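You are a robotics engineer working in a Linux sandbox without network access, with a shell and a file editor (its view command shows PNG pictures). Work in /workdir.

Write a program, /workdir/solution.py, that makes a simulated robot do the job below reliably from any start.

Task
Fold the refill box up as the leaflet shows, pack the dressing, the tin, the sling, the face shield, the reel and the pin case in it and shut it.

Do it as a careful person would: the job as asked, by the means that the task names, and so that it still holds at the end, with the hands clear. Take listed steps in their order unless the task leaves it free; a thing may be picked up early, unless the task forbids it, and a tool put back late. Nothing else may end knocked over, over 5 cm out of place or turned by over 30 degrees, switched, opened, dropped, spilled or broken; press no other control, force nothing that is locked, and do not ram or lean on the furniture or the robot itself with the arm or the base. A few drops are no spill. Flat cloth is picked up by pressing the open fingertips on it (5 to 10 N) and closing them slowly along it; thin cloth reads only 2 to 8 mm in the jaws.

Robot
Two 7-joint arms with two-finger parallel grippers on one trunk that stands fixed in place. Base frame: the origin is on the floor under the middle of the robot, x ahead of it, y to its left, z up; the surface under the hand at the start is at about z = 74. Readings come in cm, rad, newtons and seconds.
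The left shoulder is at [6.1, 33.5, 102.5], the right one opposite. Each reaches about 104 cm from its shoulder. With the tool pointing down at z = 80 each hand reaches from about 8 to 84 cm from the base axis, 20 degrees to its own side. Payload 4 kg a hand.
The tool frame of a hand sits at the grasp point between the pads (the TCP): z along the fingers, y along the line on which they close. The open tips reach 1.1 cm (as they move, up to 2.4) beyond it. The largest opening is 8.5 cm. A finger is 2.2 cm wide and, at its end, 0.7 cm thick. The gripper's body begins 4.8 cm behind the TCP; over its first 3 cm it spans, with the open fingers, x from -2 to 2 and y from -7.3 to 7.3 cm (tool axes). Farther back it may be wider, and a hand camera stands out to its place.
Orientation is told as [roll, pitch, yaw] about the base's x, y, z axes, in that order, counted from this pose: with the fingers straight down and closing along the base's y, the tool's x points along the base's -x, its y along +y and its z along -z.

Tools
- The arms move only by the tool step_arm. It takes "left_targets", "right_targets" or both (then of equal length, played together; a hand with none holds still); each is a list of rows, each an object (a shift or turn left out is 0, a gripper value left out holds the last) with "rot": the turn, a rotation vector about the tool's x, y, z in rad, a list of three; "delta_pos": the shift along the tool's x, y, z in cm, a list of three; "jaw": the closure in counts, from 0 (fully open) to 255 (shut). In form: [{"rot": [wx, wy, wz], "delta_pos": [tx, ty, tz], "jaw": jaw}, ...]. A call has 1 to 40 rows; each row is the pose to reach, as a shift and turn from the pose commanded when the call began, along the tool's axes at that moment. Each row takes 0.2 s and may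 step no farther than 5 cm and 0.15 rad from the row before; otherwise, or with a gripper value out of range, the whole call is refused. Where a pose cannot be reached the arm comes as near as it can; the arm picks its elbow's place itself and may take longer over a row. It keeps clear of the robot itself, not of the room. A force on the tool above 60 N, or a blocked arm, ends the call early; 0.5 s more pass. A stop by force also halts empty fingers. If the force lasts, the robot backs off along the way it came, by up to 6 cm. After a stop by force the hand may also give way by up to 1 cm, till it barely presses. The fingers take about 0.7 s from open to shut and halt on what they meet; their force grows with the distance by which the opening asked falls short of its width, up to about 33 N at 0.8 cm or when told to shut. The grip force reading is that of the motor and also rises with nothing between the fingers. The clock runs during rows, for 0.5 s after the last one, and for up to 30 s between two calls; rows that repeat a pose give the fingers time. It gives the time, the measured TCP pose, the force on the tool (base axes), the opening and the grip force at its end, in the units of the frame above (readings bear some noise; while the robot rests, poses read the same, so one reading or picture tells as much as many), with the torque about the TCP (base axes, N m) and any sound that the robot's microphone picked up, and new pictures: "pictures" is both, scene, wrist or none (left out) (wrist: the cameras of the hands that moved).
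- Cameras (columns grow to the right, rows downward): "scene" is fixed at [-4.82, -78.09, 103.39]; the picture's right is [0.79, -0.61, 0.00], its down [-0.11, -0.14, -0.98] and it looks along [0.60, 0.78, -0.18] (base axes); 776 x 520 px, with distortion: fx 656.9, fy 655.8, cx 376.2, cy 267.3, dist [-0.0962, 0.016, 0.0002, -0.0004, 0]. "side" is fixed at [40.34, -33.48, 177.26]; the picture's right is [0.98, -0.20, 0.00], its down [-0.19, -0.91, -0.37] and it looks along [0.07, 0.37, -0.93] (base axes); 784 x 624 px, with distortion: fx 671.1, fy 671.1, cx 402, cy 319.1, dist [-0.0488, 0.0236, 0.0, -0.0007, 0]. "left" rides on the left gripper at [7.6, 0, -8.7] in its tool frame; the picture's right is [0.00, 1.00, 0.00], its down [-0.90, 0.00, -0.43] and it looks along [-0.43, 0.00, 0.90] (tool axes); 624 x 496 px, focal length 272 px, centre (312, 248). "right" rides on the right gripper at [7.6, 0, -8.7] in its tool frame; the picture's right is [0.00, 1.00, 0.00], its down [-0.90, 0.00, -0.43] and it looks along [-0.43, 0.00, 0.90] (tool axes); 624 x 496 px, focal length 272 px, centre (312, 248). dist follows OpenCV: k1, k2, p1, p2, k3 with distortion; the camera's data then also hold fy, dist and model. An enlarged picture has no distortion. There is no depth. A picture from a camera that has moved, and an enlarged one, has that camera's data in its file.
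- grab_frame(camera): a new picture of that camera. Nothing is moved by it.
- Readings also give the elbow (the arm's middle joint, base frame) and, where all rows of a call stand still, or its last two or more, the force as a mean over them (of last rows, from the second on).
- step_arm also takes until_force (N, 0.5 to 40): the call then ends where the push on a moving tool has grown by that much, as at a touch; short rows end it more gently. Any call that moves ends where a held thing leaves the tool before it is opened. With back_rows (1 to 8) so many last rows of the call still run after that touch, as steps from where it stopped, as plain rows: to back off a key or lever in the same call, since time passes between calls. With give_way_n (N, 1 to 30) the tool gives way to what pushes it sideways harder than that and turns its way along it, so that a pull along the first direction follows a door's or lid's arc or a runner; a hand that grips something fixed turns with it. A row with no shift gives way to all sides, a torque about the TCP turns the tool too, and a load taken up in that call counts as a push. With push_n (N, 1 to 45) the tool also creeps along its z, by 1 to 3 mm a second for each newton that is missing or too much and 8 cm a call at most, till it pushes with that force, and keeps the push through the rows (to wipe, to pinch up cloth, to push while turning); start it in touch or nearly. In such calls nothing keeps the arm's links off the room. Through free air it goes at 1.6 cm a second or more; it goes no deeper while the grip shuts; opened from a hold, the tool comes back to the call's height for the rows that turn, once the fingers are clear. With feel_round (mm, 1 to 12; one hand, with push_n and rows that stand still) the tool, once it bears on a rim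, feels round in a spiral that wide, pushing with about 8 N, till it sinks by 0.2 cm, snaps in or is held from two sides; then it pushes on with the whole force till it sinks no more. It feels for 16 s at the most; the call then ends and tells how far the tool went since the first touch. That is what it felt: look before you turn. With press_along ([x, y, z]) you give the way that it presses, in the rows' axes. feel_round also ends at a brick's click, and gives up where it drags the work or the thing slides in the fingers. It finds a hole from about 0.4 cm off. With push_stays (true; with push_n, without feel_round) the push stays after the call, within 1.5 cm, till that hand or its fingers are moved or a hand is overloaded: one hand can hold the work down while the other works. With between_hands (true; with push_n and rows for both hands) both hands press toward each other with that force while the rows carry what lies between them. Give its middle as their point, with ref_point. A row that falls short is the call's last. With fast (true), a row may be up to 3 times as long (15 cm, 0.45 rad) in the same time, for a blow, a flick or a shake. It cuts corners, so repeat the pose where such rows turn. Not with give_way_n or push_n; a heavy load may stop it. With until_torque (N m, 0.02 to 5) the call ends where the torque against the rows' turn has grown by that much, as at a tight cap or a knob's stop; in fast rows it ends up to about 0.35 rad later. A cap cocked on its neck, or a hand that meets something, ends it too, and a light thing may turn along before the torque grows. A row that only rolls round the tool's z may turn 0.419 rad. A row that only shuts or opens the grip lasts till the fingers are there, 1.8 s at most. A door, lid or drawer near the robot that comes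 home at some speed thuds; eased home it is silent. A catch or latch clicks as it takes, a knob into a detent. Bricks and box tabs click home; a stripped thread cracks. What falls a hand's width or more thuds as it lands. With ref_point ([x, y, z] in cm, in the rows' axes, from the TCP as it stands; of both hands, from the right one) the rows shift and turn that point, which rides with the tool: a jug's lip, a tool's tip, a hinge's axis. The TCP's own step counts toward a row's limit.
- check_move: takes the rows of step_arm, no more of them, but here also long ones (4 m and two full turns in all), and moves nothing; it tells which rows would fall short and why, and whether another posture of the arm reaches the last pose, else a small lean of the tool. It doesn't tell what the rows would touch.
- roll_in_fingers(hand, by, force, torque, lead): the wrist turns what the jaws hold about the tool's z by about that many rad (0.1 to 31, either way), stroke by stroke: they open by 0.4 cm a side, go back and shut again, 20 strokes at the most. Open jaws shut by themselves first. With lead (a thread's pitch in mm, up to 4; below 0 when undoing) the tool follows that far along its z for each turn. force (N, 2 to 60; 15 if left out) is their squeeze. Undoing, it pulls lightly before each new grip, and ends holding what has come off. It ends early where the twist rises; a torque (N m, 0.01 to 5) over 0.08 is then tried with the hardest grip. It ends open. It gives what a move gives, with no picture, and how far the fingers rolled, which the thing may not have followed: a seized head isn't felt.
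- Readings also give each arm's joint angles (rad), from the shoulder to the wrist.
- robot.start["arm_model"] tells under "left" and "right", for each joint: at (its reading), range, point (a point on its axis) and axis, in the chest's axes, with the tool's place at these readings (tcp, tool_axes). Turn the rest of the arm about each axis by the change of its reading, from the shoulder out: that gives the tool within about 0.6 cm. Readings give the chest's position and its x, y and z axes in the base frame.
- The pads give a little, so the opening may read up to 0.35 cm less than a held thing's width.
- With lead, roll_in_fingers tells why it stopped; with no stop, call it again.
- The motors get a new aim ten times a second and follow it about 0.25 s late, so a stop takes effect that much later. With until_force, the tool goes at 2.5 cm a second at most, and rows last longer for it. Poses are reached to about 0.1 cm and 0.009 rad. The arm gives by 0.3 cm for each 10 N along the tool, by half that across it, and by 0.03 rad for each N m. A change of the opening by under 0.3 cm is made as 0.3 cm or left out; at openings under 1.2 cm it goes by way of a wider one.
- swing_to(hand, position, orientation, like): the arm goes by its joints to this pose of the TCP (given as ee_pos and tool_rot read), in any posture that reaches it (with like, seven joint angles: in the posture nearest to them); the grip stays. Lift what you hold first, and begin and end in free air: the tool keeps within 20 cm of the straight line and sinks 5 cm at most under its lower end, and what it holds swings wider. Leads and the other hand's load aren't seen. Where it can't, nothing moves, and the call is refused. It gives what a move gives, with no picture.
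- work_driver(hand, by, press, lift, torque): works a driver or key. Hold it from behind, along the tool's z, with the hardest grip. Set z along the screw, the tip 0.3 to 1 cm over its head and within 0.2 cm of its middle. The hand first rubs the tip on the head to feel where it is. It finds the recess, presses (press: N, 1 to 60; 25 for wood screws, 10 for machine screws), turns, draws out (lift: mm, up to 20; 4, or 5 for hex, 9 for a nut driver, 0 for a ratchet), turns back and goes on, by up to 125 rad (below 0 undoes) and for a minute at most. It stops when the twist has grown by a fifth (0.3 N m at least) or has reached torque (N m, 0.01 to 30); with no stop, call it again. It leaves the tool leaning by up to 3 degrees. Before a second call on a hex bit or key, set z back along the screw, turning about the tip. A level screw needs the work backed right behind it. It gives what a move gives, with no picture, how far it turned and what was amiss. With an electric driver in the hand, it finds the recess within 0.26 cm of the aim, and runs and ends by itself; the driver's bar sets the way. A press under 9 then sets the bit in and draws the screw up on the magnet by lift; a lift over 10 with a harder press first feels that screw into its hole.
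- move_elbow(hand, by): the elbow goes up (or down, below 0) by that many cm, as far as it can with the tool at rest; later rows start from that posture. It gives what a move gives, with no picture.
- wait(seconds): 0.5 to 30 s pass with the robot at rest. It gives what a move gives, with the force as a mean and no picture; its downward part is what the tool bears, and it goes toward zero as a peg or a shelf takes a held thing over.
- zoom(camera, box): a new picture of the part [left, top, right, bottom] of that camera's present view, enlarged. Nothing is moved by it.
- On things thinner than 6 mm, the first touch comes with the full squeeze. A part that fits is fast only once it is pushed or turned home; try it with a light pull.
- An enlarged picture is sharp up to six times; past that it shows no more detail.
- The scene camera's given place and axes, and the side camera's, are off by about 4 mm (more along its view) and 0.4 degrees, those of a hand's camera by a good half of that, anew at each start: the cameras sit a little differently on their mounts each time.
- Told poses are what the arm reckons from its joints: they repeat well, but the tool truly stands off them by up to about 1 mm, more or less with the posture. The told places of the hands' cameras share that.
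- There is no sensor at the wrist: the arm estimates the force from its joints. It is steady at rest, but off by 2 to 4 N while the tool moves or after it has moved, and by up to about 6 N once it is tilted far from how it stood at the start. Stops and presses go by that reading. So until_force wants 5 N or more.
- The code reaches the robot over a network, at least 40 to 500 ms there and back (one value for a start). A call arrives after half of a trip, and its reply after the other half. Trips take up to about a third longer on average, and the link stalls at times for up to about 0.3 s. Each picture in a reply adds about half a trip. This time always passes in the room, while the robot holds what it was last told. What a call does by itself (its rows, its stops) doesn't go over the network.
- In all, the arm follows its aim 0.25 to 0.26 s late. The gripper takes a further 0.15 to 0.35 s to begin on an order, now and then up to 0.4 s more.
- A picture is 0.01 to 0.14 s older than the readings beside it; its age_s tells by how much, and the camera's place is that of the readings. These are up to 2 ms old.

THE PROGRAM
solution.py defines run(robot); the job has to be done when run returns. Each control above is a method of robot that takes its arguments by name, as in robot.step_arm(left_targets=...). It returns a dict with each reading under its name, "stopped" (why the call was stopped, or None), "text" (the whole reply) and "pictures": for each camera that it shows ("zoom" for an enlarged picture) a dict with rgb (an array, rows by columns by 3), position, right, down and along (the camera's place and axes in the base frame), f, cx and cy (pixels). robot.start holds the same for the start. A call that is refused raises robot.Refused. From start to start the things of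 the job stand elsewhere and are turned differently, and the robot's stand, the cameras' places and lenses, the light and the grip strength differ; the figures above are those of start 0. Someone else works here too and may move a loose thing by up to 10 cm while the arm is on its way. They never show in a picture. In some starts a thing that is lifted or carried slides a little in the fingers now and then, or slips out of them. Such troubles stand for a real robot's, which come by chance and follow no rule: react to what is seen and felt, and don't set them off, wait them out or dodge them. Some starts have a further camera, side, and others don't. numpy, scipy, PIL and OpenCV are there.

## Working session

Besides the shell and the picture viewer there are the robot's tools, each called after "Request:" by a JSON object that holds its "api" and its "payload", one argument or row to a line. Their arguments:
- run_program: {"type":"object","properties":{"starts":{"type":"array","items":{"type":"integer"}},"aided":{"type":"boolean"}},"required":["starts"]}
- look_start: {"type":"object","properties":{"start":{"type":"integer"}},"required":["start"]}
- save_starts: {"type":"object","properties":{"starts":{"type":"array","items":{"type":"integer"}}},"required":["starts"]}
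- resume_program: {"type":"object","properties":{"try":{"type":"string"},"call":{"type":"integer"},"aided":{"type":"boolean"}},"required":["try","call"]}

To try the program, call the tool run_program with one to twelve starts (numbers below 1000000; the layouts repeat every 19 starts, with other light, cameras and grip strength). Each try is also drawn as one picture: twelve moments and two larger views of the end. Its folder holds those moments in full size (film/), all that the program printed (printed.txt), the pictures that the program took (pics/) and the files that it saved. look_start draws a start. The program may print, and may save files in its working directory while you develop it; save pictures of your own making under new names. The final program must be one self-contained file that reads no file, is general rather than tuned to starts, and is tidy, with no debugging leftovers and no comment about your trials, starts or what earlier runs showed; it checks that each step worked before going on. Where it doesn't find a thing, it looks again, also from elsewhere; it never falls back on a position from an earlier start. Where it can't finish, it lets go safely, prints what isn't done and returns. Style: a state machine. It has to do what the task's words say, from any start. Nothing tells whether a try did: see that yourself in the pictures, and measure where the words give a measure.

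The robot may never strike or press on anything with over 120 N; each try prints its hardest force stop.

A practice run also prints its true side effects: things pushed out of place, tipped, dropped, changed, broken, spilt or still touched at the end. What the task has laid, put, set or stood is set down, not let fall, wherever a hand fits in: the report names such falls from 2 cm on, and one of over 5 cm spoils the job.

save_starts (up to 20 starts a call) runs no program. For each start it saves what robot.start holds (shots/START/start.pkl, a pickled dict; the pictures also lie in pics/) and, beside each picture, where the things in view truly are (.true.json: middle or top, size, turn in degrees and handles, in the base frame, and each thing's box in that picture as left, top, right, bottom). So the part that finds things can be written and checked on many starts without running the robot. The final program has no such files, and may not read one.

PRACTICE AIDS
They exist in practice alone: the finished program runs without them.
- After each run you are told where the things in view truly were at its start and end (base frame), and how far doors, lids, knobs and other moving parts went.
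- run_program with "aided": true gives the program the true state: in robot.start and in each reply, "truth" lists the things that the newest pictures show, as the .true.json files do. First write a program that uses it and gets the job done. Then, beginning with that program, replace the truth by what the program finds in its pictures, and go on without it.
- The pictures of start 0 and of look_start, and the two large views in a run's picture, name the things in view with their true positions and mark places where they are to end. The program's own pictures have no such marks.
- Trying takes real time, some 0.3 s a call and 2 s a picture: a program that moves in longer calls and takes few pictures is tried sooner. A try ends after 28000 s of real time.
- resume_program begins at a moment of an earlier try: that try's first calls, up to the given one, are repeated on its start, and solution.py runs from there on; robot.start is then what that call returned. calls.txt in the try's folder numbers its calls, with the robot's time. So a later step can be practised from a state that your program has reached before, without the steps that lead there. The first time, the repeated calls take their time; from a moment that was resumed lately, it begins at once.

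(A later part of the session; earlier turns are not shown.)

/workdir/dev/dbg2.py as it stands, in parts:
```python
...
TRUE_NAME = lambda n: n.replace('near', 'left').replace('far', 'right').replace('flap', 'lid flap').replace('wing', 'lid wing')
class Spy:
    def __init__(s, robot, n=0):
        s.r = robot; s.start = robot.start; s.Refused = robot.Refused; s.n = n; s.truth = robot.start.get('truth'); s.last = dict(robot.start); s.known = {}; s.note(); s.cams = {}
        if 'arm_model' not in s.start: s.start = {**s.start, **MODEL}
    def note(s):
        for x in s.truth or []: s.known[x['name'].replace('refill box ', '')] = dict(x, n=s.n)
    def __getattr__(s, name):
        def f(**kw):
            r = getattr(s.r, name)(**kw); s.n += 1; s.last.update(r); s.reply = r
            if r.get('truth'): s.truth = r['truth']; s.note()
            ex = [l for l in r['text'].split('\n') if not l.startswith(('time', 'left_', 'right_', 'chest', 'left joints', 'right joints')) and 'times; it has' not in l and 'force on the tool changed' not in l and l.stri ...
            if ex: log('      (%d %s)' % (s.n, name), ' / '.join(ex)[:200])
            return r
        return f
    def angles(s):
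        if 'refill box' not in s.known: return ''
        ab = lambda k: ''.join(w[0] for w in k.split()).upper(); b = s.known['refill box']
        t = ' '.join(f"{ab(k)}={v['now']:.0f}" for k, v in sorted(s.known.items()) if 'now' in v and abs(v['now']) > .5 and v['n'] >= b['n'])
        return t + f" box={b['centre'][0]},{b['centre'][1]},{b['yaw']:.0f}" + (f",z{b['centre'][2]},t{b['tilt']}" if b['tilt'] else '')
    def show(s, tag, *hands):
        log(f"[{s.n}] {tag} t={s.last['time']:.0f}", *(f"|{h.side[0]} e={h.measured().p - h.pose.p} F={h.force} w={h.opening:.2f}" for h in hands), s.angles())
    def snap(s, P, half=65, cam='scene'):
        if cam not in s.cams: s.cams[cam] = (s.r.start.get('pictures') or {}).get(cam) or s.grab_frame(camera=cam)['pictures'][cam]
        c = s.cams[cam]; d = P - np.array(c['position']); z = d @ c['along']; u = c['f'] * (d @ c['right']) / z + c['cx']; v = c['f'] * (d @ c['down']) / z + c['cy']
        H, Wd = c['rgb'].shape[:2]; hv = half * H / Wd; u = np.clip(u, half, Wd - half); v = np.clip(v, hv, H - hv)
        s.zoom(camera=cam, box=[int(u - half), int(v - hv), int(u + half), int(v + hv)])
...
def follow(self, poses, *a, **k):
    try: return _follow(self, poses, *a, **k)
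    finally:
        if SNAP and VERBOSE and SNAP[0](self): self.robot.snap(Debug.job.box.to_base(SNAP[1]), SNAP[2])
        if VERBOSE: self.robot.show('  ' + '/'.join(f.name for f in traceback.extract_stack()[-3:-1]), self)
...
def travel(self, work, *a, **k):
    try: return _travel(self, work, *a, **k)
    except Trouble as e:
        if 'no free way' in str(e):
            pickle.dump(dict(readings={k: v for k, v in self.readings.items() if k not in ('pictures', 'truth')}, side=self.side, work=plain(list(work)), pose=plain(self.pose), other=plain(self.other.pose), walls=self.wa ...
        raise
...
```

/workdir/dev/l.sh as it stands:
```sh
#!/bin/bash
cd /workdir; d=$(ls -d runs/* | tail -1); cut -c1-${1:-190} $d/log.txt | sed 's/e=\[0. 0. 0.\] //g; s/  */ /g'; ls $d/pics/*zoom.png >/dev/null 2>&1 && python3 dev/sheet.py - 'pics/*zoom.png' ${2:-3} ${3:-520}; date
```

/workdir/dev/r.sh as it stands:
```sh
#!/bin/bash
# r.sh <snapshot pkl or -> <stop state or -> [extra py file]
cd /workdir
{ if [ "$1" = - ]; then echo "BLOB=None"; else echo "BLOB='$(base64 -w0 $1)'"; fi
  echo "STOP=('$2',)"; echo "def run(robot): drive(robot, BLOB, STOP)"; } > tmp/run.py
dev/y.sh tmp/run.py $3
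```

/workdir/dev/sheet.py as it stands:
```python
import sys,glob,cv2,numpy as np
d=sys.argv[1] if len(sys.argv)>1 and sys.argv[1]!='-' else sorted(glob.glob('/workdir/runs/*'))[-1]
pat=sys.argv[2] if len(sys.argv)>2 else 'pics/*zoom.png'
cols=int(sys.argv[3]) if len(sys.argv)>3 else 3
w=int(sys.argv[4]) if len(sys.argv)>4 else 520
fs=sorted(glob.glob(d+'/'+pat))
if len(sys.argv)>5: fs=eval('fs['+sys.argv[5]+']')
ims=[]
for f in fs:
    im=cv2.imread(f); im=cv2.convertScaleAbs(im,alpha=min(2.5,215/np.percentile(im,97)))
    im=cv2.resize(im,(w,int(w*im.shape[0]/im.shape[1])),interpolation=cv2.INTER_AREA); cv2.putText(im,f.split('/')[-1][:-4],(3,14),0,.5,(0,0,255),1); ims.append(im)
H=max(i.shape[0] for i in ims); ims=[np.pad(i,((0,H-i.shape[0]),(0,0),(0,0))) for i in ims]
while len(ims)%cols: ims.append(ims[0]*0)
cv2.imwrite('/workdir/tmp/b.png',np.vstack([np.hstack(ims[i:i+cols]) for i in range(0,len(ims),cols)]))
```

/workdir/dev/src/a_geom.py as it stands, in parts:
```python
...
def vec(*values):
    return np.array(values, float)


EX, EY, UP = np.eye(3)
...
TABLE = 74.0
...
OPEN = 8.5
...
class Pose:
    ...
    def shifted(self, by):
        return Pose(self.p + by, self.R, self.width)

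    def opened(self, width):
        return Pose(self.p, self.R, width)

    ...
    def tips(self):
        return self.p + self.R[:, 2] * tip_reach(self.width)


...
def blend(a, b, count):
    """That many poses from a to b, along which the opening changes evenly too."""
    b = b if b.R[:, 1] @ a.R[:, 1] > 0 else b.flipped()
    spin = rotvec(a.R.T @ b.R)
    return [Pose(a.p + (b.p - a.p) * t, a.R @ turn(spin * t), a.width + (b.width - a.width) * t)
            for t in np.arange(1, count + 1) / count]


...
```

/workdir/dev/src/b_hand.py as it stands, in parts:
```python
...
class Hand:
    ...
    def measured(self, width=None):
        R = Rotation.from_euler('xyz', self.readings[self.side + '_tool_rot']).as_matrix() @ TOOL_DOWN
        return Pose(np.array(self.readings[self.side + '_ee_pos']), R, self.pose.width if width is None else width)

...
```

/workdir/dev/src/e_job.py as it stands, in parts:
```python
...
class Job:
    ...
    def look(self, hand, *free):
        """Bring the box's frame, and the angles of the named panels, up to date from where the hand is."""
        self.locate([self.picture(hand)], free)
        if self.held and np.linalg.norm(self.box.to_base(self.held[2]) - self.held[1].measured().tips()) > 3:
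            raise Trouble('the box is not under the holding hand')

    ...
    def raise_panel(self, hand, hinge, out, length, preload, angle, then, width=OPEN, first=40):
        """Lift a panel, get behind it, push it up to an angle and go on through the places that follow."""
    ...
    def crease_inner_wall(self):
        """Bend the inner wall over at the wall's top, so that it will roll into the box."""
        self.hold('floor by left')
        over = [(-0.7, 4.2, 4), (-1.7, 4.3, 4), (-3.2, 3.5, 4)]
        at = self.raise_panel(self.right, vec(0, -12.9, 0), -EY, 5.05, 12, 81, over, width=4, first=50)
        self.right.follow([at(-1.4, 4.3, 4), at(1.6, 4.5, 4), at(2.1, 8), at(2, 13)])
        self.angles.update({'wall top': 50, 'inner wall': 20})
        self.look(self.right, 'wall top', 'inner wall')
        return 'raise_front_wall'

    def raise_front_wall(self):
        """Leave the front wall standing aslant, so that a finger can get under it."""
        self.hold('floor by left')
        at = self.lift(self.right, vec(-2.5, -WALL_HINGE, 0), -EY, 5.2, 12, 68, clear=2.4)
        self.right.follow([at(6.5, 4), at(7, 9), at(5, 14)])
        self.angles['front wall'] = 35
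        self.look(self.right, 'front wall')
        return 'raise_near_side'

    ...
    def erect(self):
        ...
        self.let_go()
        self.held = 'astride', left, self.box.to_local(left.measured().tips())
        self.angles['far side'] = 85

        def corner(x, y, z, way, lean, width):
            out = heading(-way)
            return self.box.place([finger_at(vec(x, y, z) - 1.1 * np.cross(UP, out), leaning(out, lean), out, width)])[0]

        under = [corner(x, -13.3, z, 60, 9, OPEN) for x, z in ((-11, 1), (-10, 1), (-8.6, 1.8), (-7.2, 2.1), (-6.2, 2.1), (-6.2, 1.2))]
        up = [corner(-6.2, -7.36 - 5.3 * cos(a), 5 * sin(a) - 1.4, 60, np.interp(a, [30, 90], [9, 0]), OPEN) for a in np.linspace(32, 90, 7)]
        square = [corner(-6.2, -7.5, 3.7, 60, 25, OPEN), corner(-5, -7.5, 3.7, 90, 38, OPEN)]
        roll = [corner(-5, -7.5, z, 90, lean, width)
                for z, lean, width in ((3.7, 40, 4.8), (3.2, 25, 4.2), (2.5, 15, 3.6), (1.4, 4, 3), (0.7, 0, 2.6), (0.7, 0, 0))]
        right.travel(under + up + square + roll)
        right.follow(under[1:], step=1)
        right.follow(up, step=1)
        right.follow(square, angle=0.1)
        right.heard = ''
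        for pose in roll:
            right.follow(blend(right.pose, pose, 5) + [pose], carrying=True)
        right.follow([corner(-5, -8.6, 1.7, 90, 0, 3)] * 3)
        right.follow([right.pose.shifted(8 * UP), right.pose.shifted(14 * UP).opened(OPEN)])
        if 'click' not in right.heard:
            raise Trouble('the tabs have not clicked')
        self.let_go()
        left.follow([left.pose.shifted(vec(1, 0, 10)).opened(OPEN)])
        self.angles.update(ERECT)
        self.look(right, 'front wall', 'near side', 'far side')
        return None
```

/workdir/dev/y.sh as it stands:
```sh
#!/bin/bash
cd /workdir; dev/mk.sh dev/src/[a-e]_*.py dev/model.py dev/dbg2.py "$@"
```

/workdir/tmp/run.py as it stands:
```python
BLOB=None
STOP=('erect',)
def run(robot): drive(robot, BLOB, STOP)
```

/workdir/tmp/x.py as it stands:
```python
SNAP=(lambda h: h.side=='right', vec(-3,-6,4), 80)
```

```bash
cd /workdir; python3 - <<'EOF'
s=open('dev/src/e_job.py').read()
old=s[s.index("        over = [(-0.7, 4.2, 4)"):s.index("        self.look(self.right, 'wall top', 'inner wall')")]
new='''        at = self.raise_panel(self.right, vec(0, -12.9, 0), -EY, 5.05, 12, 81, [(-0.7, 4, 4), (-1.9, 3.6, 4)], width=4, first=50)
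        for place in ((-2.9, 2.8), (-3.4, 1.8), (-3.6, 1), (-3.6, 0.4)):
            self.right.follow([at(*place, 4)] * 2)
        self.right.follow([at(-3.4, 2, 4), at(-1.4, 4, 4), at(1.6, 4.5, 4), at(2.1, 8), at(2, 13)])
        self.angles.update({'wall top': 75, 'inner wall': 25})
'''
s=s.replace(old,new).replace(", 68, clear=2.4)",", 68)")
old=s[s.index("        right.travel(under + up"):s.index("        if 'click' not in")]
new='''        right.travel(under + up + square + roll)
        right.follow(under[1:], step=1)
        right.follow(up, step=1)
        right.follow(square, angle=0.1)
        right.heard = ''
        for pose in roll:
            right.follow(blend(right.pose, pose, 5) + [pose], carrying=True)
        for z, lean in itertools.islice(itertools.cycle(((1.5, 12), (0.8, 0))), 8):
            if right.opening < 1.15 and lean:
                break
            right.follow([corner(-5, -7.5, z, 90, lean, 0)] * 2, angle=0.05, carrying=True)
        right.follow([corner(-5, -8.6, 1.7, 90, 0, 3)] * 3)
        right.follow([right.pose.shifted(8 * UP), right.pose.shifted(14 * UP).opened(OPEN)])
'''
s=s.replace(old,new)
s=s.replace('''        under = [corner(x, -13.3''','''        right.travel([corner(-9, -13.3, 13, 60, 9, OPEN), corner(-11, -13.3, 1, 60, 9, OPEN), corner(-5, -7.5, 0.7, 90, 0, 0)])
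        self.look(right, 'front wall')
        under = [corner(x, -13.3''')
open('dev/src/e_job.py','w').write(s)
EOF
echo "SNAP=(lambda h: h.side=='right' and 'erect' in [f.name for f in traceback.extract_stack()[-4:]], vec(-3,-6,4), 80)" > tmp/x.py; dev/r.sh runs/047_start1/s086.pkl - tmp/x.py
```

```text
(no output)
```

Request:
{"api": "resume_program", "payload": {
  "try": "047_start1",
  "call": 86,
  "aided": true
}}

```text
start 1: the program ran to its end; ended at 236 s after 33 calls; force stops 0; side effects: rf is still touched; picture: runs/049_start1/film.png
truly, at the start (base frame, cm): refill box middle [38.1, 17.8, 74.1], turned -86.0 degrees; dressing middle [53.8, -25.0, 75.3], turned -60.0 degrees; refill box inside top [38.3, 17.8, 74.3], turned -86.0 degrees; tin middle [49.4, -16.8, 75.3], turned -67.0 degrees; sling middle [46.2, -29.1, 75.4], turned -57.0 degrees; face shield middle [38.7, -33.2, 75.3], turned -65.0 degrees; reel middle [41.8, -20.8, 75.2], turned -64.0 degrees; pin case middle [34.2, -24.9, 75.2], turned -61.0 degrees; refill box right lid wing middle [58.9, 7.0, 74.1], turned to 0.0 degrees (shut 90.0, open 0.0); refill box right back ear middle [49.0, 5.4, 74.1], turned to 0.0 degrees (shut 90.0, open 0.0); refill box lid middle [57.8, 19.1, 74.1], turned to 0.0 degrees (shut 90.0, open 0.0); refill box back wall middle [48.2, 18.5, 74.1], turned to -0.0 degrees (shut 90.0, open 0.0); refill box right side middle [38.9, 4.7, 74.1], turned to 0.0 degrees (shut 90.0, open 0.0); refill box lid flap middle [67.0, 19.6, 74.1], turned to 0.0 degrees (shut 90.0, open 0.0); refill tray middle [44.0, -25.0, 74.6], turned -62.0 degrees; refill box left lid wing middle [57.4, 31.1, 74.1], turned to 0.0 degrees (shut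 90.0, open 0.0)
truly, at the end (base frame, cm): refill box middle [47.0, 17.0, 74.1], turned -2.0 degrees; dressing middle [53.8, -25.0, 75.3], turned -60.0 degrees; refill box inside top [47.0, 17.2, 74.3], turned -2.0 degrees; tin middle [49.4, -16.8, 75.3], turned -67.0 degrees; sling middle [46.2, -29.1, 75.4], turned -57.0 degrees; face shield middle [38.7, -33.2, 75.3], turned -65.0 degrees; reel middle [41.8, -20.8, 75.2], turned -64.0 degrees; pin case middle [34.2, -24.9, 75.2], turned -61.0 degrees; refill box back wall middle [47.3, 27.1, 74.2], turned to 0.0 degrees (shut 90.0, open 0.0); refill box right back ear middle [60.4, 24.0, 76.9], turned to 89.6 degrees (shut 90.0, open 0.0); refill box right side middle [60.2, 16.6, 74.2], turned to 0.0 degrees (shut 90.0, open 0.0); refill box left front ear middle [33.7, 10.1, 77.1], turned to 89.7 degrees (shut 90.0, open 0.0); refill box lid middle [47.6, 36.7, 74.2], turned to -0.0 degrees (shut 90.0, open 0.0); refill box left back ear middle [34.2, 24.7, 76.9], turned to 89.5 degrees (shut 90.0, open 0.0); refill box front wall middle [46.8, 7.3, 75.6], turned to 34.6 degrees (shut 90.0, open 0.0); refill box left side middle [33.9, 17.4, 74.1], turned to 0.0 degrees (shut 90.0, open 0.0)
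truly, parts that move: refill box right lid wing turns from 90 (shut) to 0 (open) degrees: 0 at the start, 0 to 0 on the way, 0 at the end; refill box right back ear turns from 90 (shut) to 0 (open) degrees: 0 at the start, 0 to 172 on the way, 89.6 at the end; refill box lid turns from 90 (shut) to 0 (open) degrees: 0 at the start, -0.1 to 0 on the way, -0 at the end; refill box back wall turns from 90 (shut) to 0 (open) degrees: -0 at the start, -0 to 0.1 on the way, 0 at the end; refill box right side turns from 90 (shut) to 0 (open) degrees: 0 at the start, 0 to 0.1 on the way, 0 at the end; refill box lid flap turns from 90 (shut) to 0 (open) degrees: 0 at the start, 0 to 0.1 on the way, 0.1 at the end; refill box left lid wing turns from 90 (shut) to 0 (open) degrees: 0 at the start, -0.3 to 0.2 on the way, 0.2 at the end; refill box left back ear turns from 90 (shut) to 0 (open) degrees: 0 at the start, 0 to 172 on the way, 89.5 at the end
```

```bash
cd /workdir; dev/l.sh 220 4 400 | sed 's/[LR][BF]E=\(88\|89\|90\) //g' | grep -v "travel/travel\|feel/shift"
```

```text
[86] STATE crease_inner_wall t=179 box=46.9,16.7,-1
[88] LOOK [47.02 16.63 -1.25] err [ 0.12 -0.07 -0.25] 0.99 1011
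[89] raise_panel/lift t=185 |r e=[-0.11 0.09 -0.02] F=[ 0.9 0.2 -0.5] w=8.52 box=46.9,16.7,-1
[91] raise_panel/lift t=188 |r e=[ 0.05 -0.84 -0.08] F=[ -1.7 -12.6 1.9] w=8.56 box=46.9,16.7,-1
[92] raise_panel/lift t=190 |r e=[ 0.08 -0.67 0.22] F=[ -2.9 -12.2 7. ] w=8.56 IW=30 WT=22 box=47.0,16.8,-1
[93] crease_inner_wall/raise_panel t=191 |r e=[ 0.02 0.05 -0.02] F=[ 1. -0.9 0.1] w=8.52 IW=10 WT=6 box=47.0,16.8,-1
[94] crease_inner_wall/raise_panel t=194 |r e=[ 0.09 -0.3 0.04] F=[ 1.5 -3.9 0.5] w=4.12 FW=9 IW=93 WT=24 box=47.0,16.8,-1
[95] drive/crease_inner_wall t=195 |r e=[ 0.07 -0.24 -0.02] F=[ 0.2 -4.2 1. ] w=4.12 FW=6 IW=119 WT=23 box=47.0,16.8,-1
[96] drive/crease_inner_wall t=197 |r e=[ 0.06 -0.15 0.03] F=[-0.1 -3.9 1.7] w=4.08 FW=2 IW=137 WT=22 box=47.0,16.8,-1
[97] drive/crease_inner_wall t=198 |r e=[ 0.03 -0.11 0.1 ] F=[1.1 0. 3.5] w=4.08 IW=150 WT=20 box=47.0,16.8,-1
[98] drive/crease_inner_wall t=199 |r e=[ 0.07 -0.03 0.32] F=[-0.3 0.9 5.9] w=4.08 IW=154 WT=22 box=47.0,16.8,-1
[99] drive/crease_inner_wall t=202 |r e=[-0.04 0.06 -0.04] F=[-1.4 1.4 0.1] w=8.47 IW=83 WT=10 box=47.0,16.8,-1
[100] LOOK [47.02 16.68 -1.38] err [ 0.02 -0.12 -0.38] 0.98 873 wall top=60(10) inner wall=30(83)
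[100] STATE raise_front_wall t=202 IW=83 WT=10 box=47.0,16.8,-1
[102] LOOK [47. 16.7 -1.31] err [-0. -0.1 -0.31] 0.99 990
[103] raise_front_wall/lift t=207 |r e=[-0.03 0.06 -0.05] F=[-0.4 -1.5 0.2] w=8.47 IW=83 WT=10 box=47.0,16.8,-1
[105] raise_front_wall/lift t=210 |r e=[ 0.12 -1.12 -0.17] F=[ -1.6 -17.2 5.1] w=8.56 IW=84 WT=10 box=47.0,17.0,-2
[106] raise_front_wall/lift t=212 |r e=[ 0.14 -0.14 0.66] F=[-2. -4.9 12.1] w=8.56 FW=74 IW=84 WT=12 box=47.0,17.1,-2
[107] drive/raise_front_wall t=215 |r e=[ 0.05 0.02 -0.08] F=[0. 0.1 0.4] w=8.47 FW=35 IW=84 WT=10 box=47.0,17.1,-2
[108] LOOK [47. 16.65 -2.31] err [-0. -0.45 -0.31] 0.97 891 front wall=35(35)
[108] STATE raise_near_side t=215 FW=35 IW=84 WT=10 box=47.0,17.1,-2
[110] LOOK [47.05 16.65 -2. ] err [ 0.05 -0.45 0. ] 0.96 1098
[111] raise_panel/lift t=223 |r e=[ 0.01 0.02 -0.1 ] F=[-0.9 -0.5 -3.1] w=8.47 FW=35 box=47.0,17.0,-2
[113] raise_panel/lift t=226 |r e=[0.01 0.13 0.22] F=[-1.4 1.2 2.3] w=8.52 FW=35 IW=84 box=47.0,17.0,-2
[114] raise_panel/lift t=228 |r e=[-0.09 0.08 0.21] F=[-2.9 1.2 3.4] w=8.52 FW=35 IW=84 box=47.0,17.0,-2
[115] raise_panel/lift t=229 |r e=[-0.1 0.08 0.17] F=[-2.1 -0.8 5.2] w=8.52 FW=35 IW=84 box=47.0,17.0,-2
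[116] raise_side/raise_panel t=230 |r e=[0.02 0. 0. ] F=[ 0.5 -0.5 -0.2] w=8.47 FW=35 box=47.0,17.0,-2
[117] raise_side/raise_panel t=233 |r e=[ 0.02 0.01 -0.1 ] F=[-0.5 0.4 0. ] w=8.47 FW=35 IW=84 box=47.0,17.0,-2
[118] drive/raise_near_side t=236 |r e=[0.01 0. 0.04] F=[ 0.4 0. -1.8] w=8.47 FW=35 box=47.0,17.0,-2
[119] LOOK [47.1 16.63 -1.44] err [ 0.1 -0.37 0.56] 0.97 1289 near side=4(0)
Traceback (most recent call last):
 File "solution.py", line 1087, in drive
 state = j.step(state) if hasattr(j, 'step') else getattr(j, state)()
 ~~~~~~~~~~~~~~~~~^^
 File "solution.py", line 950, in raise_near_side
 self.expect(self.right, 'near side', 30)
 ~~~~~~~~~~~^^^^^^^^^^^^^^^^^^^^^^^^^^^^^
 File "solution.py", line 742, in expect
 raise Trouble(f'the {name} stands at {self.angles[name]:.0f} degrees')
<run_path>.Trouble: the near side stands at 4 degrees

[119] EXC t=236 |l e=[ 0.15 0.35 -0.03] F=[-1.3 3.9 34.3] w=5.28 |r e=[0.01 0. 0.04] F=[ 0.4 0. -1.8] w=8.47 FW=35 box=47.0,17.0,-2
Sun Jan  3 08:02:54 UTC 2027
```

```bash
cd /workdir; python3 - <<'EOF'
s=open('dev/dbg2.py').read()
s=s.replace('''w={h.opening:.2f}" for h''','''w={h.opening:.2f} z={lowest(h):.2f}" for h''')
s=s.replace("class Spy:","def lowest(h):\n    p = h.measured(h.opening); return p.tips()[2] - 1.1 * abs(p.R[2, 0]) - p.width / 2 * abs(p.R[2, 1]) - TABLE\nclass Spy:")
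open('dev/dbg2.py','w').write(s)
EOF
sed -n '/^\[108\] STATE/,/^\[116\]/p' runs/049_start1/log.txt | cut -c1-130; grep -h "z0=" runs/0[123]*/log.txt | sed 's/.*z0=\([-0-9.]*\) .*|\([lr]\) e=\(\[[^]]*\]\) F=\(\[[^]]*\]\).*/\2 \1 \3 \4/' | sort | uniq | awk '{printf "%s | ", $0; if (NR%3==0) print ""}' | head -20
```

```text
[108] STATE raise_near_side t=215 FW=35 IW=84 RBE=90 RFE=89 WT=10 box=47.0,17.1,-2
[109]   travel/travel t=220 |r e=[ 0.04 -0.01 -0.07] F=[ 0.5  0.6 -0.2] w=8.47 FW=35 LBE=90 LFE=90 RBE=90 box=47.0,17.1,-2
[110] LOOK [47.05 16.65 -2.  ] err [ 0.05 -0.45  0.  ] 0.96 1098
[111]   raise_panel/lift t=223 |r e=[ 0.01  0.02 -0.1 ] F=[-0.9 -0.5 -3.1] w=8.47 FW=35 LBE=90 LFE=90 RBE=90 box=47.0,17.0,-2
[112]   feel/shift t=225 |r e=[0. 0. 0.] F=[ 0.6 -1.2 -1.1] w=8.47 FW=35 LBE=90 LFE=90 RBE=90 box=47.0,17.0,-2
[113]   raise_panel/lift t=226 |r e=[0.01 0.13 0.22] F=[-1.4  1.2  2.3] w=8.52 FW=35 IW=84 LBE=90 LFE=90 RBE=90 box=47.0,17.0,-2
[114]   raise_panel/lift t=228 |r e=[-0.09  0.08  0.21] F=[-2.9  1.2  3.4] w=8.52 FW=35 IW=84 LBE=90 LFE=90 RBE=90 box=47.0,17.0,-
[115]   raise_panel/lift t=229 |r e=[-0.1   0.08  0.17] F=[-2.1 -0.8  5.2] w=8.52 FW=35 IW=84 LBE=90 LFE=90 RBE=90 box=47.0,17.0,-
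[116]   raise_side/raise_panel t=230 |r e=[0.02 0.   0.  ] F=[ 0.5 -0.5 -0.2] w=8.47 FW=35 LBE=90 LFE=90 RBE=90 box=47.0,17.0,-2
l -0.00 [ 0.21 -0.04  0.  ] [-3.9  2.4 29.1] | l -0.00 [-0.56  0.15 -0.07] [-10.   2.   1.] | l -0.00 [-0.64  0.14 -0.07] [-10.8   3.    2.3] | 
l -0.00 [0.22 0.01 0.01] [-4.2  2.9 28.6] | l -0.01 [-0.    0.02  0.01] [-2.6  0.7  0.3] | l -0.01 [-0.    0.4   0.02] [-1.7  7.9 -0.7] | 
l -0.01 [0.01 0.46 0.  ] [-0.2 11.3 -0.7] | l -0.01 [0.03 0.6  0.  ] [-0.7  9.1  0.2] | l -0.01 [0.04 0.49 0.03] [-1.8  7.2 -0.9] | 
l -0.02 [ 0.06  0.43 -0.05] [-0.6  5.1 -0.4] | l -0.02 [ 0.07 -0.26  0.13] [ 1.8 -5.4  0. ] | l -0.02 [ 0.08  0.76 -0.07] [ 0.1  8.2 -0.4] | 
l -0.02 [ 0.11 -0.45  0.12] [ 3.2 -7.9 -0.6] | l -0.02 [ 0.77 -0.02  0.41] [12.2 -1.2 -0.6] | l -0.02 [0.   0.34 0.03] [0.1 4.7 0.4] | 
l -0.02 [0.04 0.69 0.02] [0.6 8.3 0.3] | l -0.02 [0.8  0.1  0.26] [12.1 -1.7 -0.9] | l -0.04 [ 0.03 -0.36  0.07] [ 2.6 -6.5  0.1] | 
l -0.04 [ 0.05 -0.46  0.05] [ 3.3 -7.2  0.8] | l -0.04 [0. 0. 0.] [ 0.2 -0.7  0.8] | l -0.12 [0.78 0.07 0.18] [12.9  0.7 -1.5] | 
l -0.13 [ 0.77 -0.03  0.2 ] [15.8  0.  -1.1] | l 0.01 [ 0.04  0.43 -0.04] [-0.2 10.2  0.7] | l 0.01 [0.11 0.96 0.09] [-0.9 12.9 -1. ] | 
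l 0.01 [0.13 1.   0.06] [-0.4 11.8 -1. ] | l 0.02 [-0.61 -0.03 -0.07] [-11.1   2.2   1. ] | l 0.02 [-0.75 -0.01 -0.09] [-13.5   1.9   2.3] | 
l 0.02 [-0.75 -0.04 -0.12] [-13.5  -0.8   2. ] | l 0.02 [0. 0. 0.] [ 0.1 -0.9  0.4] | l 0.03 [-0.02  0.04 -0.02] [-0.8  3.   0.1] | 
l 0.04 [-0.68  0.09 -0.13] [-10.3   0.9   1.9] | l 0.04 [-0.82  0.11 -0.17] [-10.7   1.9   1.4] | l 0.04 [-0.85  0.15 -0.16] [-10.6   3.    1.6] | 
l 0.04 [-0.9   0.13 -0.19] [-12.9   3.    2.9] | l 0.33 [-0.08 -0.06 -0.03] [-0.4 -0.1 -0.6] | r -0.00 [ 0.14  0.2  -0.12] [-5.8 -8.9 33.9] | 
r -0.01 [ 0.14  0.26 -0.03] [-4.1 -3.8 29.6] | r -0.02 [ 0.08  0.15 -0.03] [-2.9 -3.7 28.7] | r -0.03 [ 0.02  0.08 -0.11] [-5.2 -9.5 38.9] | 
r -0.04 [ 0.11  0.2  -0.06] [-2.7 -2.9 29.8] | r -0.04 [ 0.11  0.2  -0.14] [-5.9 -8.2 36.6] | r -0.04 [ 0.16  0.23 -0.03] [-3.8 -4.1 29.8] | 
r -0.04 [ 0.17  0.4  -0.12] [-4.6 -5.  32.9] | r -0.05 [ 0.08  0.09 -0.14] [ -6.2 -10.4  34.5] | r -0.05 [ 0.08  0.11 -0.15] [ -6.3 -10.8  34.8] | 
r -0.05 [ 0.26  0.26 -0.12] [-4.6 -7.8 33.4] | r -0.06 [ 0.09  0.13 -0.15] [ -6.4 -10.2  34.8] | r -0.07 [ 0.19  0.01 -0.16] [-3.  -5.5 28.2] | 
r -0.07 [0.04 0.08 0.  ] [-3.6 -5.4 29.2] | r 0.01 [ 0.21  0.14 -0.01] [-3.8 -5.1 28.4] | r 0.01 [0. 0. 0.] [ 1.6 -1.3  0. ] | 
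r 0.08 [ 0.12 -0.66 -0.08] [ -1.7 -12.2   3.3] | r 0.10 [-0.75 -0.03 -0.08] [-10.1  -1.7   3.2] | r 0.10 [-1.06 -0.03 -0.1 ] [-13.7  -2.1   3.4] | 
r 0.11 [ 0.08 -0.66 -0.1 ] [ -0.5 -10.3   4.3] | r 0.11 [ 0.08 -0.88 -0.1 ] [ -2.  -12.4   3.3] | r 0.12 [ 0.2 -0.9 -0.1] [ -1.8 -12.4   3.7] | 
r 0.14 [ 0.04 -0.76 -0.08] [-2.7 -9.9  4.5] | r 0.14 [ 0.05 -0.97 -0.11] [ -3.5 -13.1   5.9] | r 0.14 [ 0.11 -0.92 -0.12] [ -0.9 -11.8   4.8] | 
```

```bash
cd /workdir && ls -la . dev dev/src && cat dev/src/a_geom.py
```

```text
.:
total 640
drwxr-xr-x  8 agent agent   4096 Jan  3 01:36 .
drwxr-xr-x 22 root  root    4096 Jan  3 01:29 ..
drwxr-xr-x  3 agent agent   4096 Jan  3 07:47 dev
drwxr-xr-x  2 agent agent   4096 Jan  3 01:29 pics
drwxr-xr-x 66 agent agent   4096 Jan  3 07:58 runs
drwxr-xr-x 21 agent agent   4096 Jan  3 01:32 shots
-rw-r--r--  1 agent agent 621050 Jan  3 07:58 solution.py
drwxr-xr-x  3 agent agent   4096 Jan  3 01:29 start0
drwxr-xr-x  2 agent agent   4096 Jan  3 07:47 tmp

dev:
total 208
drwxr-xr-x 3 agent agent  4096 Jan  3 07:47 .
drwxr-xr-x 8 agent agent  4096 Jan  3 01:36 ..
-rw-r--r-- 1 agent agent  6831 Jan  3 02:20 base.py
-rw-r--r-- 1 agent agent  2782 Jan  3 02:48 dbg.py
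-rw-r--r-- 1 agent agent  6680 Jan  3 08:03 dbg2.py
-rw-r--r-- 1 agent agent   871 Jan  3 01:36 e1.py
-rw-r--r-- 1 agent agent   125 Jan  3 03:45 e10.py
-rw-r--r-- 1 agent agent   789 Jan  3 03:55 e11.py
-rw-r--r-- 1 agent agent   664 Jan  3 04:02 e12.py
-rw-r--r-- 1 agent agent   717 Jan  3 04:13 e13.py
-rw-r--r-- 1 agent agent   445 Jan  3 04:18 e14.py
-rw-r--r-- 1 agent agent   420 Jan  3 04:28 e15.py
-rw-r--r-- 1 agent agent  1059 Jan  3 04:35 e16.py
-rw-r--r-- 1 agent agent  1856 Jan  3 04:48 e17.py
-rw-r--r-- 1 agent agent  1231 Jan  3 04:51 e18.py
-rw-r--r-- 1 agent agent  1917 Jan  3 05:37 e19.py
-rw-r--r-- 1 agent agent  1351 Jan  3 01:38 e2.py
-rw-r--r-- 1 agent agent   441 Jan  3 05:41 e20.py
-rw-r--r-- 1 agent agent   471 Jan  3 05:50 e21.py
-rw-r--r-- 1 agent agent   162 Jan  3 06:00 e22.py
-rw-r--r-- 1 agent agent  1239 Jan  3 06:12 e23.py
-rw-r--r-- 1 agent agent  1818 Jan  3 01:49 e3.py
-rw-r--r-- 1 agent agent  1271 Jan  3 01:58 e4.py
-rw-r--r-- 1 agent agent  1178 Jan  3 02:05 e5.py
-rw-r--r-- 1 agent agent   512 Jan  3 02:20 e6.py
-rw-r--r-- 1 agent agent  3642 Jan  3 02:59 e7.py
-rw-r--r-- 1 agent agent  1082 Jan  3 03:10 e8.py
-rw-r--r-- 1 agent agent   750 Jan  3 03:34 e9.py
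-rw-r--r-- 1 agent agent    76 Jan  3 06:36 f1.py
-rw-r--r-- 1 agent agent  1833 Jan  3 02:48 fake.py
-rwxr-xr-x 1 agent agent   298 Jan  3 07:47 g.sh
-rwxr-xr-x 1 agent agent   228 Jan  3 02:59 l.sh
-rw-r--r-- 1 agent agent   235 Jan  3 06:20 layouts.py
-rw-r--r-- 1 agent agent  1332 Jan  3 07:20 lib.py
-rwxr-xr-x 1 agent agent   183 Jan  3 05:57 m.sh
-rwxr-xr-x 1 agent agent   120 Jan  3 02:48 mk.sh
-rw-r--r-- 1 agent agent  1663 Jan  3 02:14 model.py
-rw-r--r-- 1 agent agent   885 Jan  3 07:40 noway.py
-rw-r--r-- 1 agent agent 11139 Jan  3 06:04 ops.py
-rw-r--r-- 1 agent agent  4394 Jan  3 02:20 prim.py
-rwxr-xr-x 1 agent agent   277 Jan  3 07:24 r.sh
-rw-r--r-- 1 agent agent   783 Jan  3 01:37 rect.py
-rw-r--r-- 1 agent agent   879 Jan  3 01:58 sheet.py
drwxr-xr-x 2 agent agent  4096 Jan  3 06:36 src
-rw-r--r-- 1 agent agent   326 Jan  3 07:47 v.py
-rwxr-xr-x 1 agent agent   111 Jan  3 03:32 x.sh
-rwxr-xr-x 1 agent agent    84 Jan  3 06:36 y.sh

dev/src:
total 64
drwxr-xr-x 2 agent agent  4096 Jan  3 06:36 .
drwxr-xr-x 3 agent agent  4096 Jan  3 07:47 ..
-rw-r--r-- 1 agent agent  7260 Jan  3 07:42 a_geom.py
-rw-r--r-- 1 agent agent  8955 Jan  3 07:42 b_hand.py
-rw-r--r-- 1 agent agent  2826 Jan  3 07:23 c_box.py
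-rw-r--r-- 1 agent agent 12220 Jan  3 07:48 d_eyes.py
-rw-r--r-- 1 agent agent 16531 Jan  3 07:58 e_job.py
import collections
import contextlib
import functools
import itertools
import re
import time

import cv2
import numpy as np
from scipy import ndimage, optimize
from scipy.spatial.transform import Rotation


# ---------------------------------------------------------------- geometry

def vec(*values):
    return np.array(values, float)


EX, EY, UP = np.eye(3)
TOOL_DOWN = np.diag([-1.0, 1.0, -1.0])
HALF_TURN = np.diag([-1.0, -1.0, 1.0])
TABLE = 74.0


def unit(v):
    return np.asarray(v, float) / np.linalg.norm(v)


def sin(degrees):
    return np.sin(np.radians(degrees))


def cos(degrees):
    return np.cos(np.radians(degrees))


def heading(degrees):
    return vec(cos(degrees), sin(degrees), 0)


def turn(rotvec):
    return Rotation.from_rotvec(rotvec).as_matrix()


def rotvec(R):
    return Rotation.from_matrix(R).as_rotvec()


def yawed(degrees):
    return turn(UP * np.radians(degrees))


def wrap(angle, period=360):
    return (angle + period / 2) % period - period / 2


def tool_axes(along, across):
    z = unit(along)
    y = unit(across - z * (across @ z))
    return np.column_stack([np.cross(y, z), y, z])


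def leaning(toward, degrees):
    """Direction of the fingers when the wrist leans that way from the vertical."""
    return -UP * cos(degrees) - unit(toward) * sin(degrees)


class Frame:
    """A level frame on the table."""

    def __init__(self, x, y, yaw):
        self.x, self.y, self.yaw = x, y, yaw
        self.origin, self.axes = vec(x, y, TABLE), yawed(yaw)

    def to_base(self, points):
        return self.origin + np.asarray(points, float) @ self.axes.T

    def to_local(self, points):
        return (np.asarray(points, float) - self.origin) @ self.axes

    def distance(self, other):
        """How far a point of a thing the size of the box may lie apart in the two frames."""
        return np.linalg.norm(self.origin - other.origin) + 0.3 * abs(wrap(self.yaw - other.yaw))

    def place(self, poses):
        return [Pose(self.to_base(q.p), self.axes @ q.R, q.width) for q in poses]


# ---------------------------------------------------------------- gripper and arm models

OPEN = 8.5
USUAL_POSTURE = vec(0, 0.5, -0.7, 1.5, 0.35, 1.3)
JOINT_GIVE = vec(1.1, 1.2, 1.1, 1.0, 2.8, 2.8, 2.8) * 1e-5     # rad per N cm


def tip_reach(width):
    """How far the fingertips stand beyond the TCP at this opening."""
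    return 5.7 * np.sqrt(1 - (width / 11.4 - 0.108) ** 2) - 3.28


class Pose:
    """Place and axes of the TCP, with the opening of the jaws."""

    def __init__(self, p, R, width):
        self.p, self.R, self.width = p, R, width

    def shifted(self, by):
        return Pose(self.p + by, self.R, self.width)

    def opened(self, width):
        return Pose(self.p, self.R, width)

    def flipped(self):
        return Pose(self.p, self.R @ HALF_TURN, self.width)

    def tips(self):
        return self.p + self.R[:, 2] * tip_reach(self.width)


def tips_at(point, along, across, width):
    """The pose with the middle between the fingertips at this point."""
    R = tool_axes(along, across)
    return Pose(point - R[:, 2] * tip_reach(width), R, width)


def finger_at(point, along, side, width):
    """The pose with the inner edge of one fingertip, the one toward side, at this point."""
    return tips_at(point - tool_axes(along, side)[:, 1] * width / 2, along, side, width)


def edge_at(point, toward, lean, width):
    """The pose, leaning that way, with the lower edges of both fingertips at this point."""
    toward = unit(toward)
    return tips_at(point - 1.1 * (toward * cos(lean) - UP * sin(lean)), leaning(toward, lean), np.cross(UP, toward), width)


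def between(a, b, step, angle):
    """Evenly spaced poses after a, up to b."""
    spin = rotvec(a.R.T @ b.R)
    count = int(max(np.linalg.norm(b.p - a.p) / step, np.linalg.norm(spin) / angle) * 0.9999) + 1
    return [Pose(a.p + (b.p - a.p) * t, a.R @ turn(spin * t), b.width) for t in np.arange(1, count + 1) / count]


def blend(a, b, count):
    """That many poses from a to b, along which the opening changes evenly too."""
    b = b if b.R[:, 1] @ a.R[:, 1] > 0 else b.flipped()
    spin = rotvec(a.R.T @ b.R)
    return [Pose(a.p + (b.p - a.p) * t, a.R @ turn(spin * t), a.width + (b.width - a.width) * t)
            for t in np.arange(1, count + 1) / count]


class Kinematics:
    """One arm, as robot.start describes it."""

    def __init__(self, start, side):
        model = start['arm_model'][side]
        origin, chest = np.array(start['chest position']), np.array(start['chest axes']).T
        self.at = np.array(model['at'])
        self.low, self.high = np.array(model['range']).T
        self.points = np.array(model['point']) @ chest.T + origin
        self.axes = np.array([unit(chest @ a) for a in model['axis']])
        self.skews = [np.cross(np.eye(3), a) for a in self.axes]
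        self.shoulder = self.points[1]
        self.tcp = chest @ model['tcp'] + origin
        self.R = Rotation.from_matrix(chest @ np.array(model['tool_axes']).T).as_matrix()

    def forward(self, q):
        R, t, points, axes = np.eye(3), np.zeros(3), [], []
        for axis, skew, point, angle in zip(self.axes, self.skews, self.points, q - self.at):
            points.append(R @ point + t)
            axes.append(R @ axis)
            step = np.eye(3) + np.sin(angle) * skew + (1 - np.cos(angle)) * skew @ skew
            t, R = t + R @ (point - step @ point), R @ step
        return R @ self.tcp + t, R @ self.R, np.array(points), np.array(axes)

    def solve(self, pose, q):
        """Joint angles near q that reach the pose, or None."""
        for _ in range(40):
            p, R, points, axes = self.forward(q)
            error = np.r_[(pose.p - p) / 30, rotvec(pose.R @ R.T)]
            if np.abs(error).max() < 2e-3:
                return q
            J = np.vstack([np.cross(axes, p - points).T / 30, axes.T])
            change = J.T @ np.linalg.solve(J @ J.T + 2e-3 * np.eye(6), error)
            q = np.clip(q + change * min(1, 0.4 / np.abs(change).max()), self.low + 0.06, self.high - 0.06)
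        return None

    def give(self, q, force, point):
        """Shift and turn of the tool under a force that acts on it at a point."""
        p, _, points, axes = self.forward(q)
        bend = JOINT_GIVE * (np.cross(axes, point - points) @ force)
        return bend @ np.cross(axes, p - points), bend @ axes

    def balls(self, pose, q):
        """Centres and radii of balls that cover the hand and the forearm."""
        half = pose.width / 2
        hand = [(0, 0, -z, 4.3) for z in (8.5, 12.5, 16.5, 21, 26)]
        hand += [(0, 0, -31, 5.5), (7.6, 0, -9.5, 2.6), (-4, 0, -9.5, 2.3)]
        for s in (-1, 1):
            hand += [(0, s * (half + 0.6), 0.4, 1.3), (0, s * (half + 1), -1.8, 1.6),
                     (0, s * (3.9 + half / 3), -4.6, 2.1), (5.2, s * 2.2, -16, 3.2)]
        hand = np.array(hand)
        joints = self.forward(q)[2]
        forearm = np.linspace(joints[5], joints[3], 5)[1:]
        return np.vstack([pose.p + hand[:, :3] @ pose.R.T, forearm]), np.r_[hand[:, 3], [5.0] * 4]


def gap(a, b):
    """Least distance between two sets of balls."""
    return (np.linalg.norm(a[0][:, None] - b[0], axis=2) - a[1][:, None] - b[1]).min()
```

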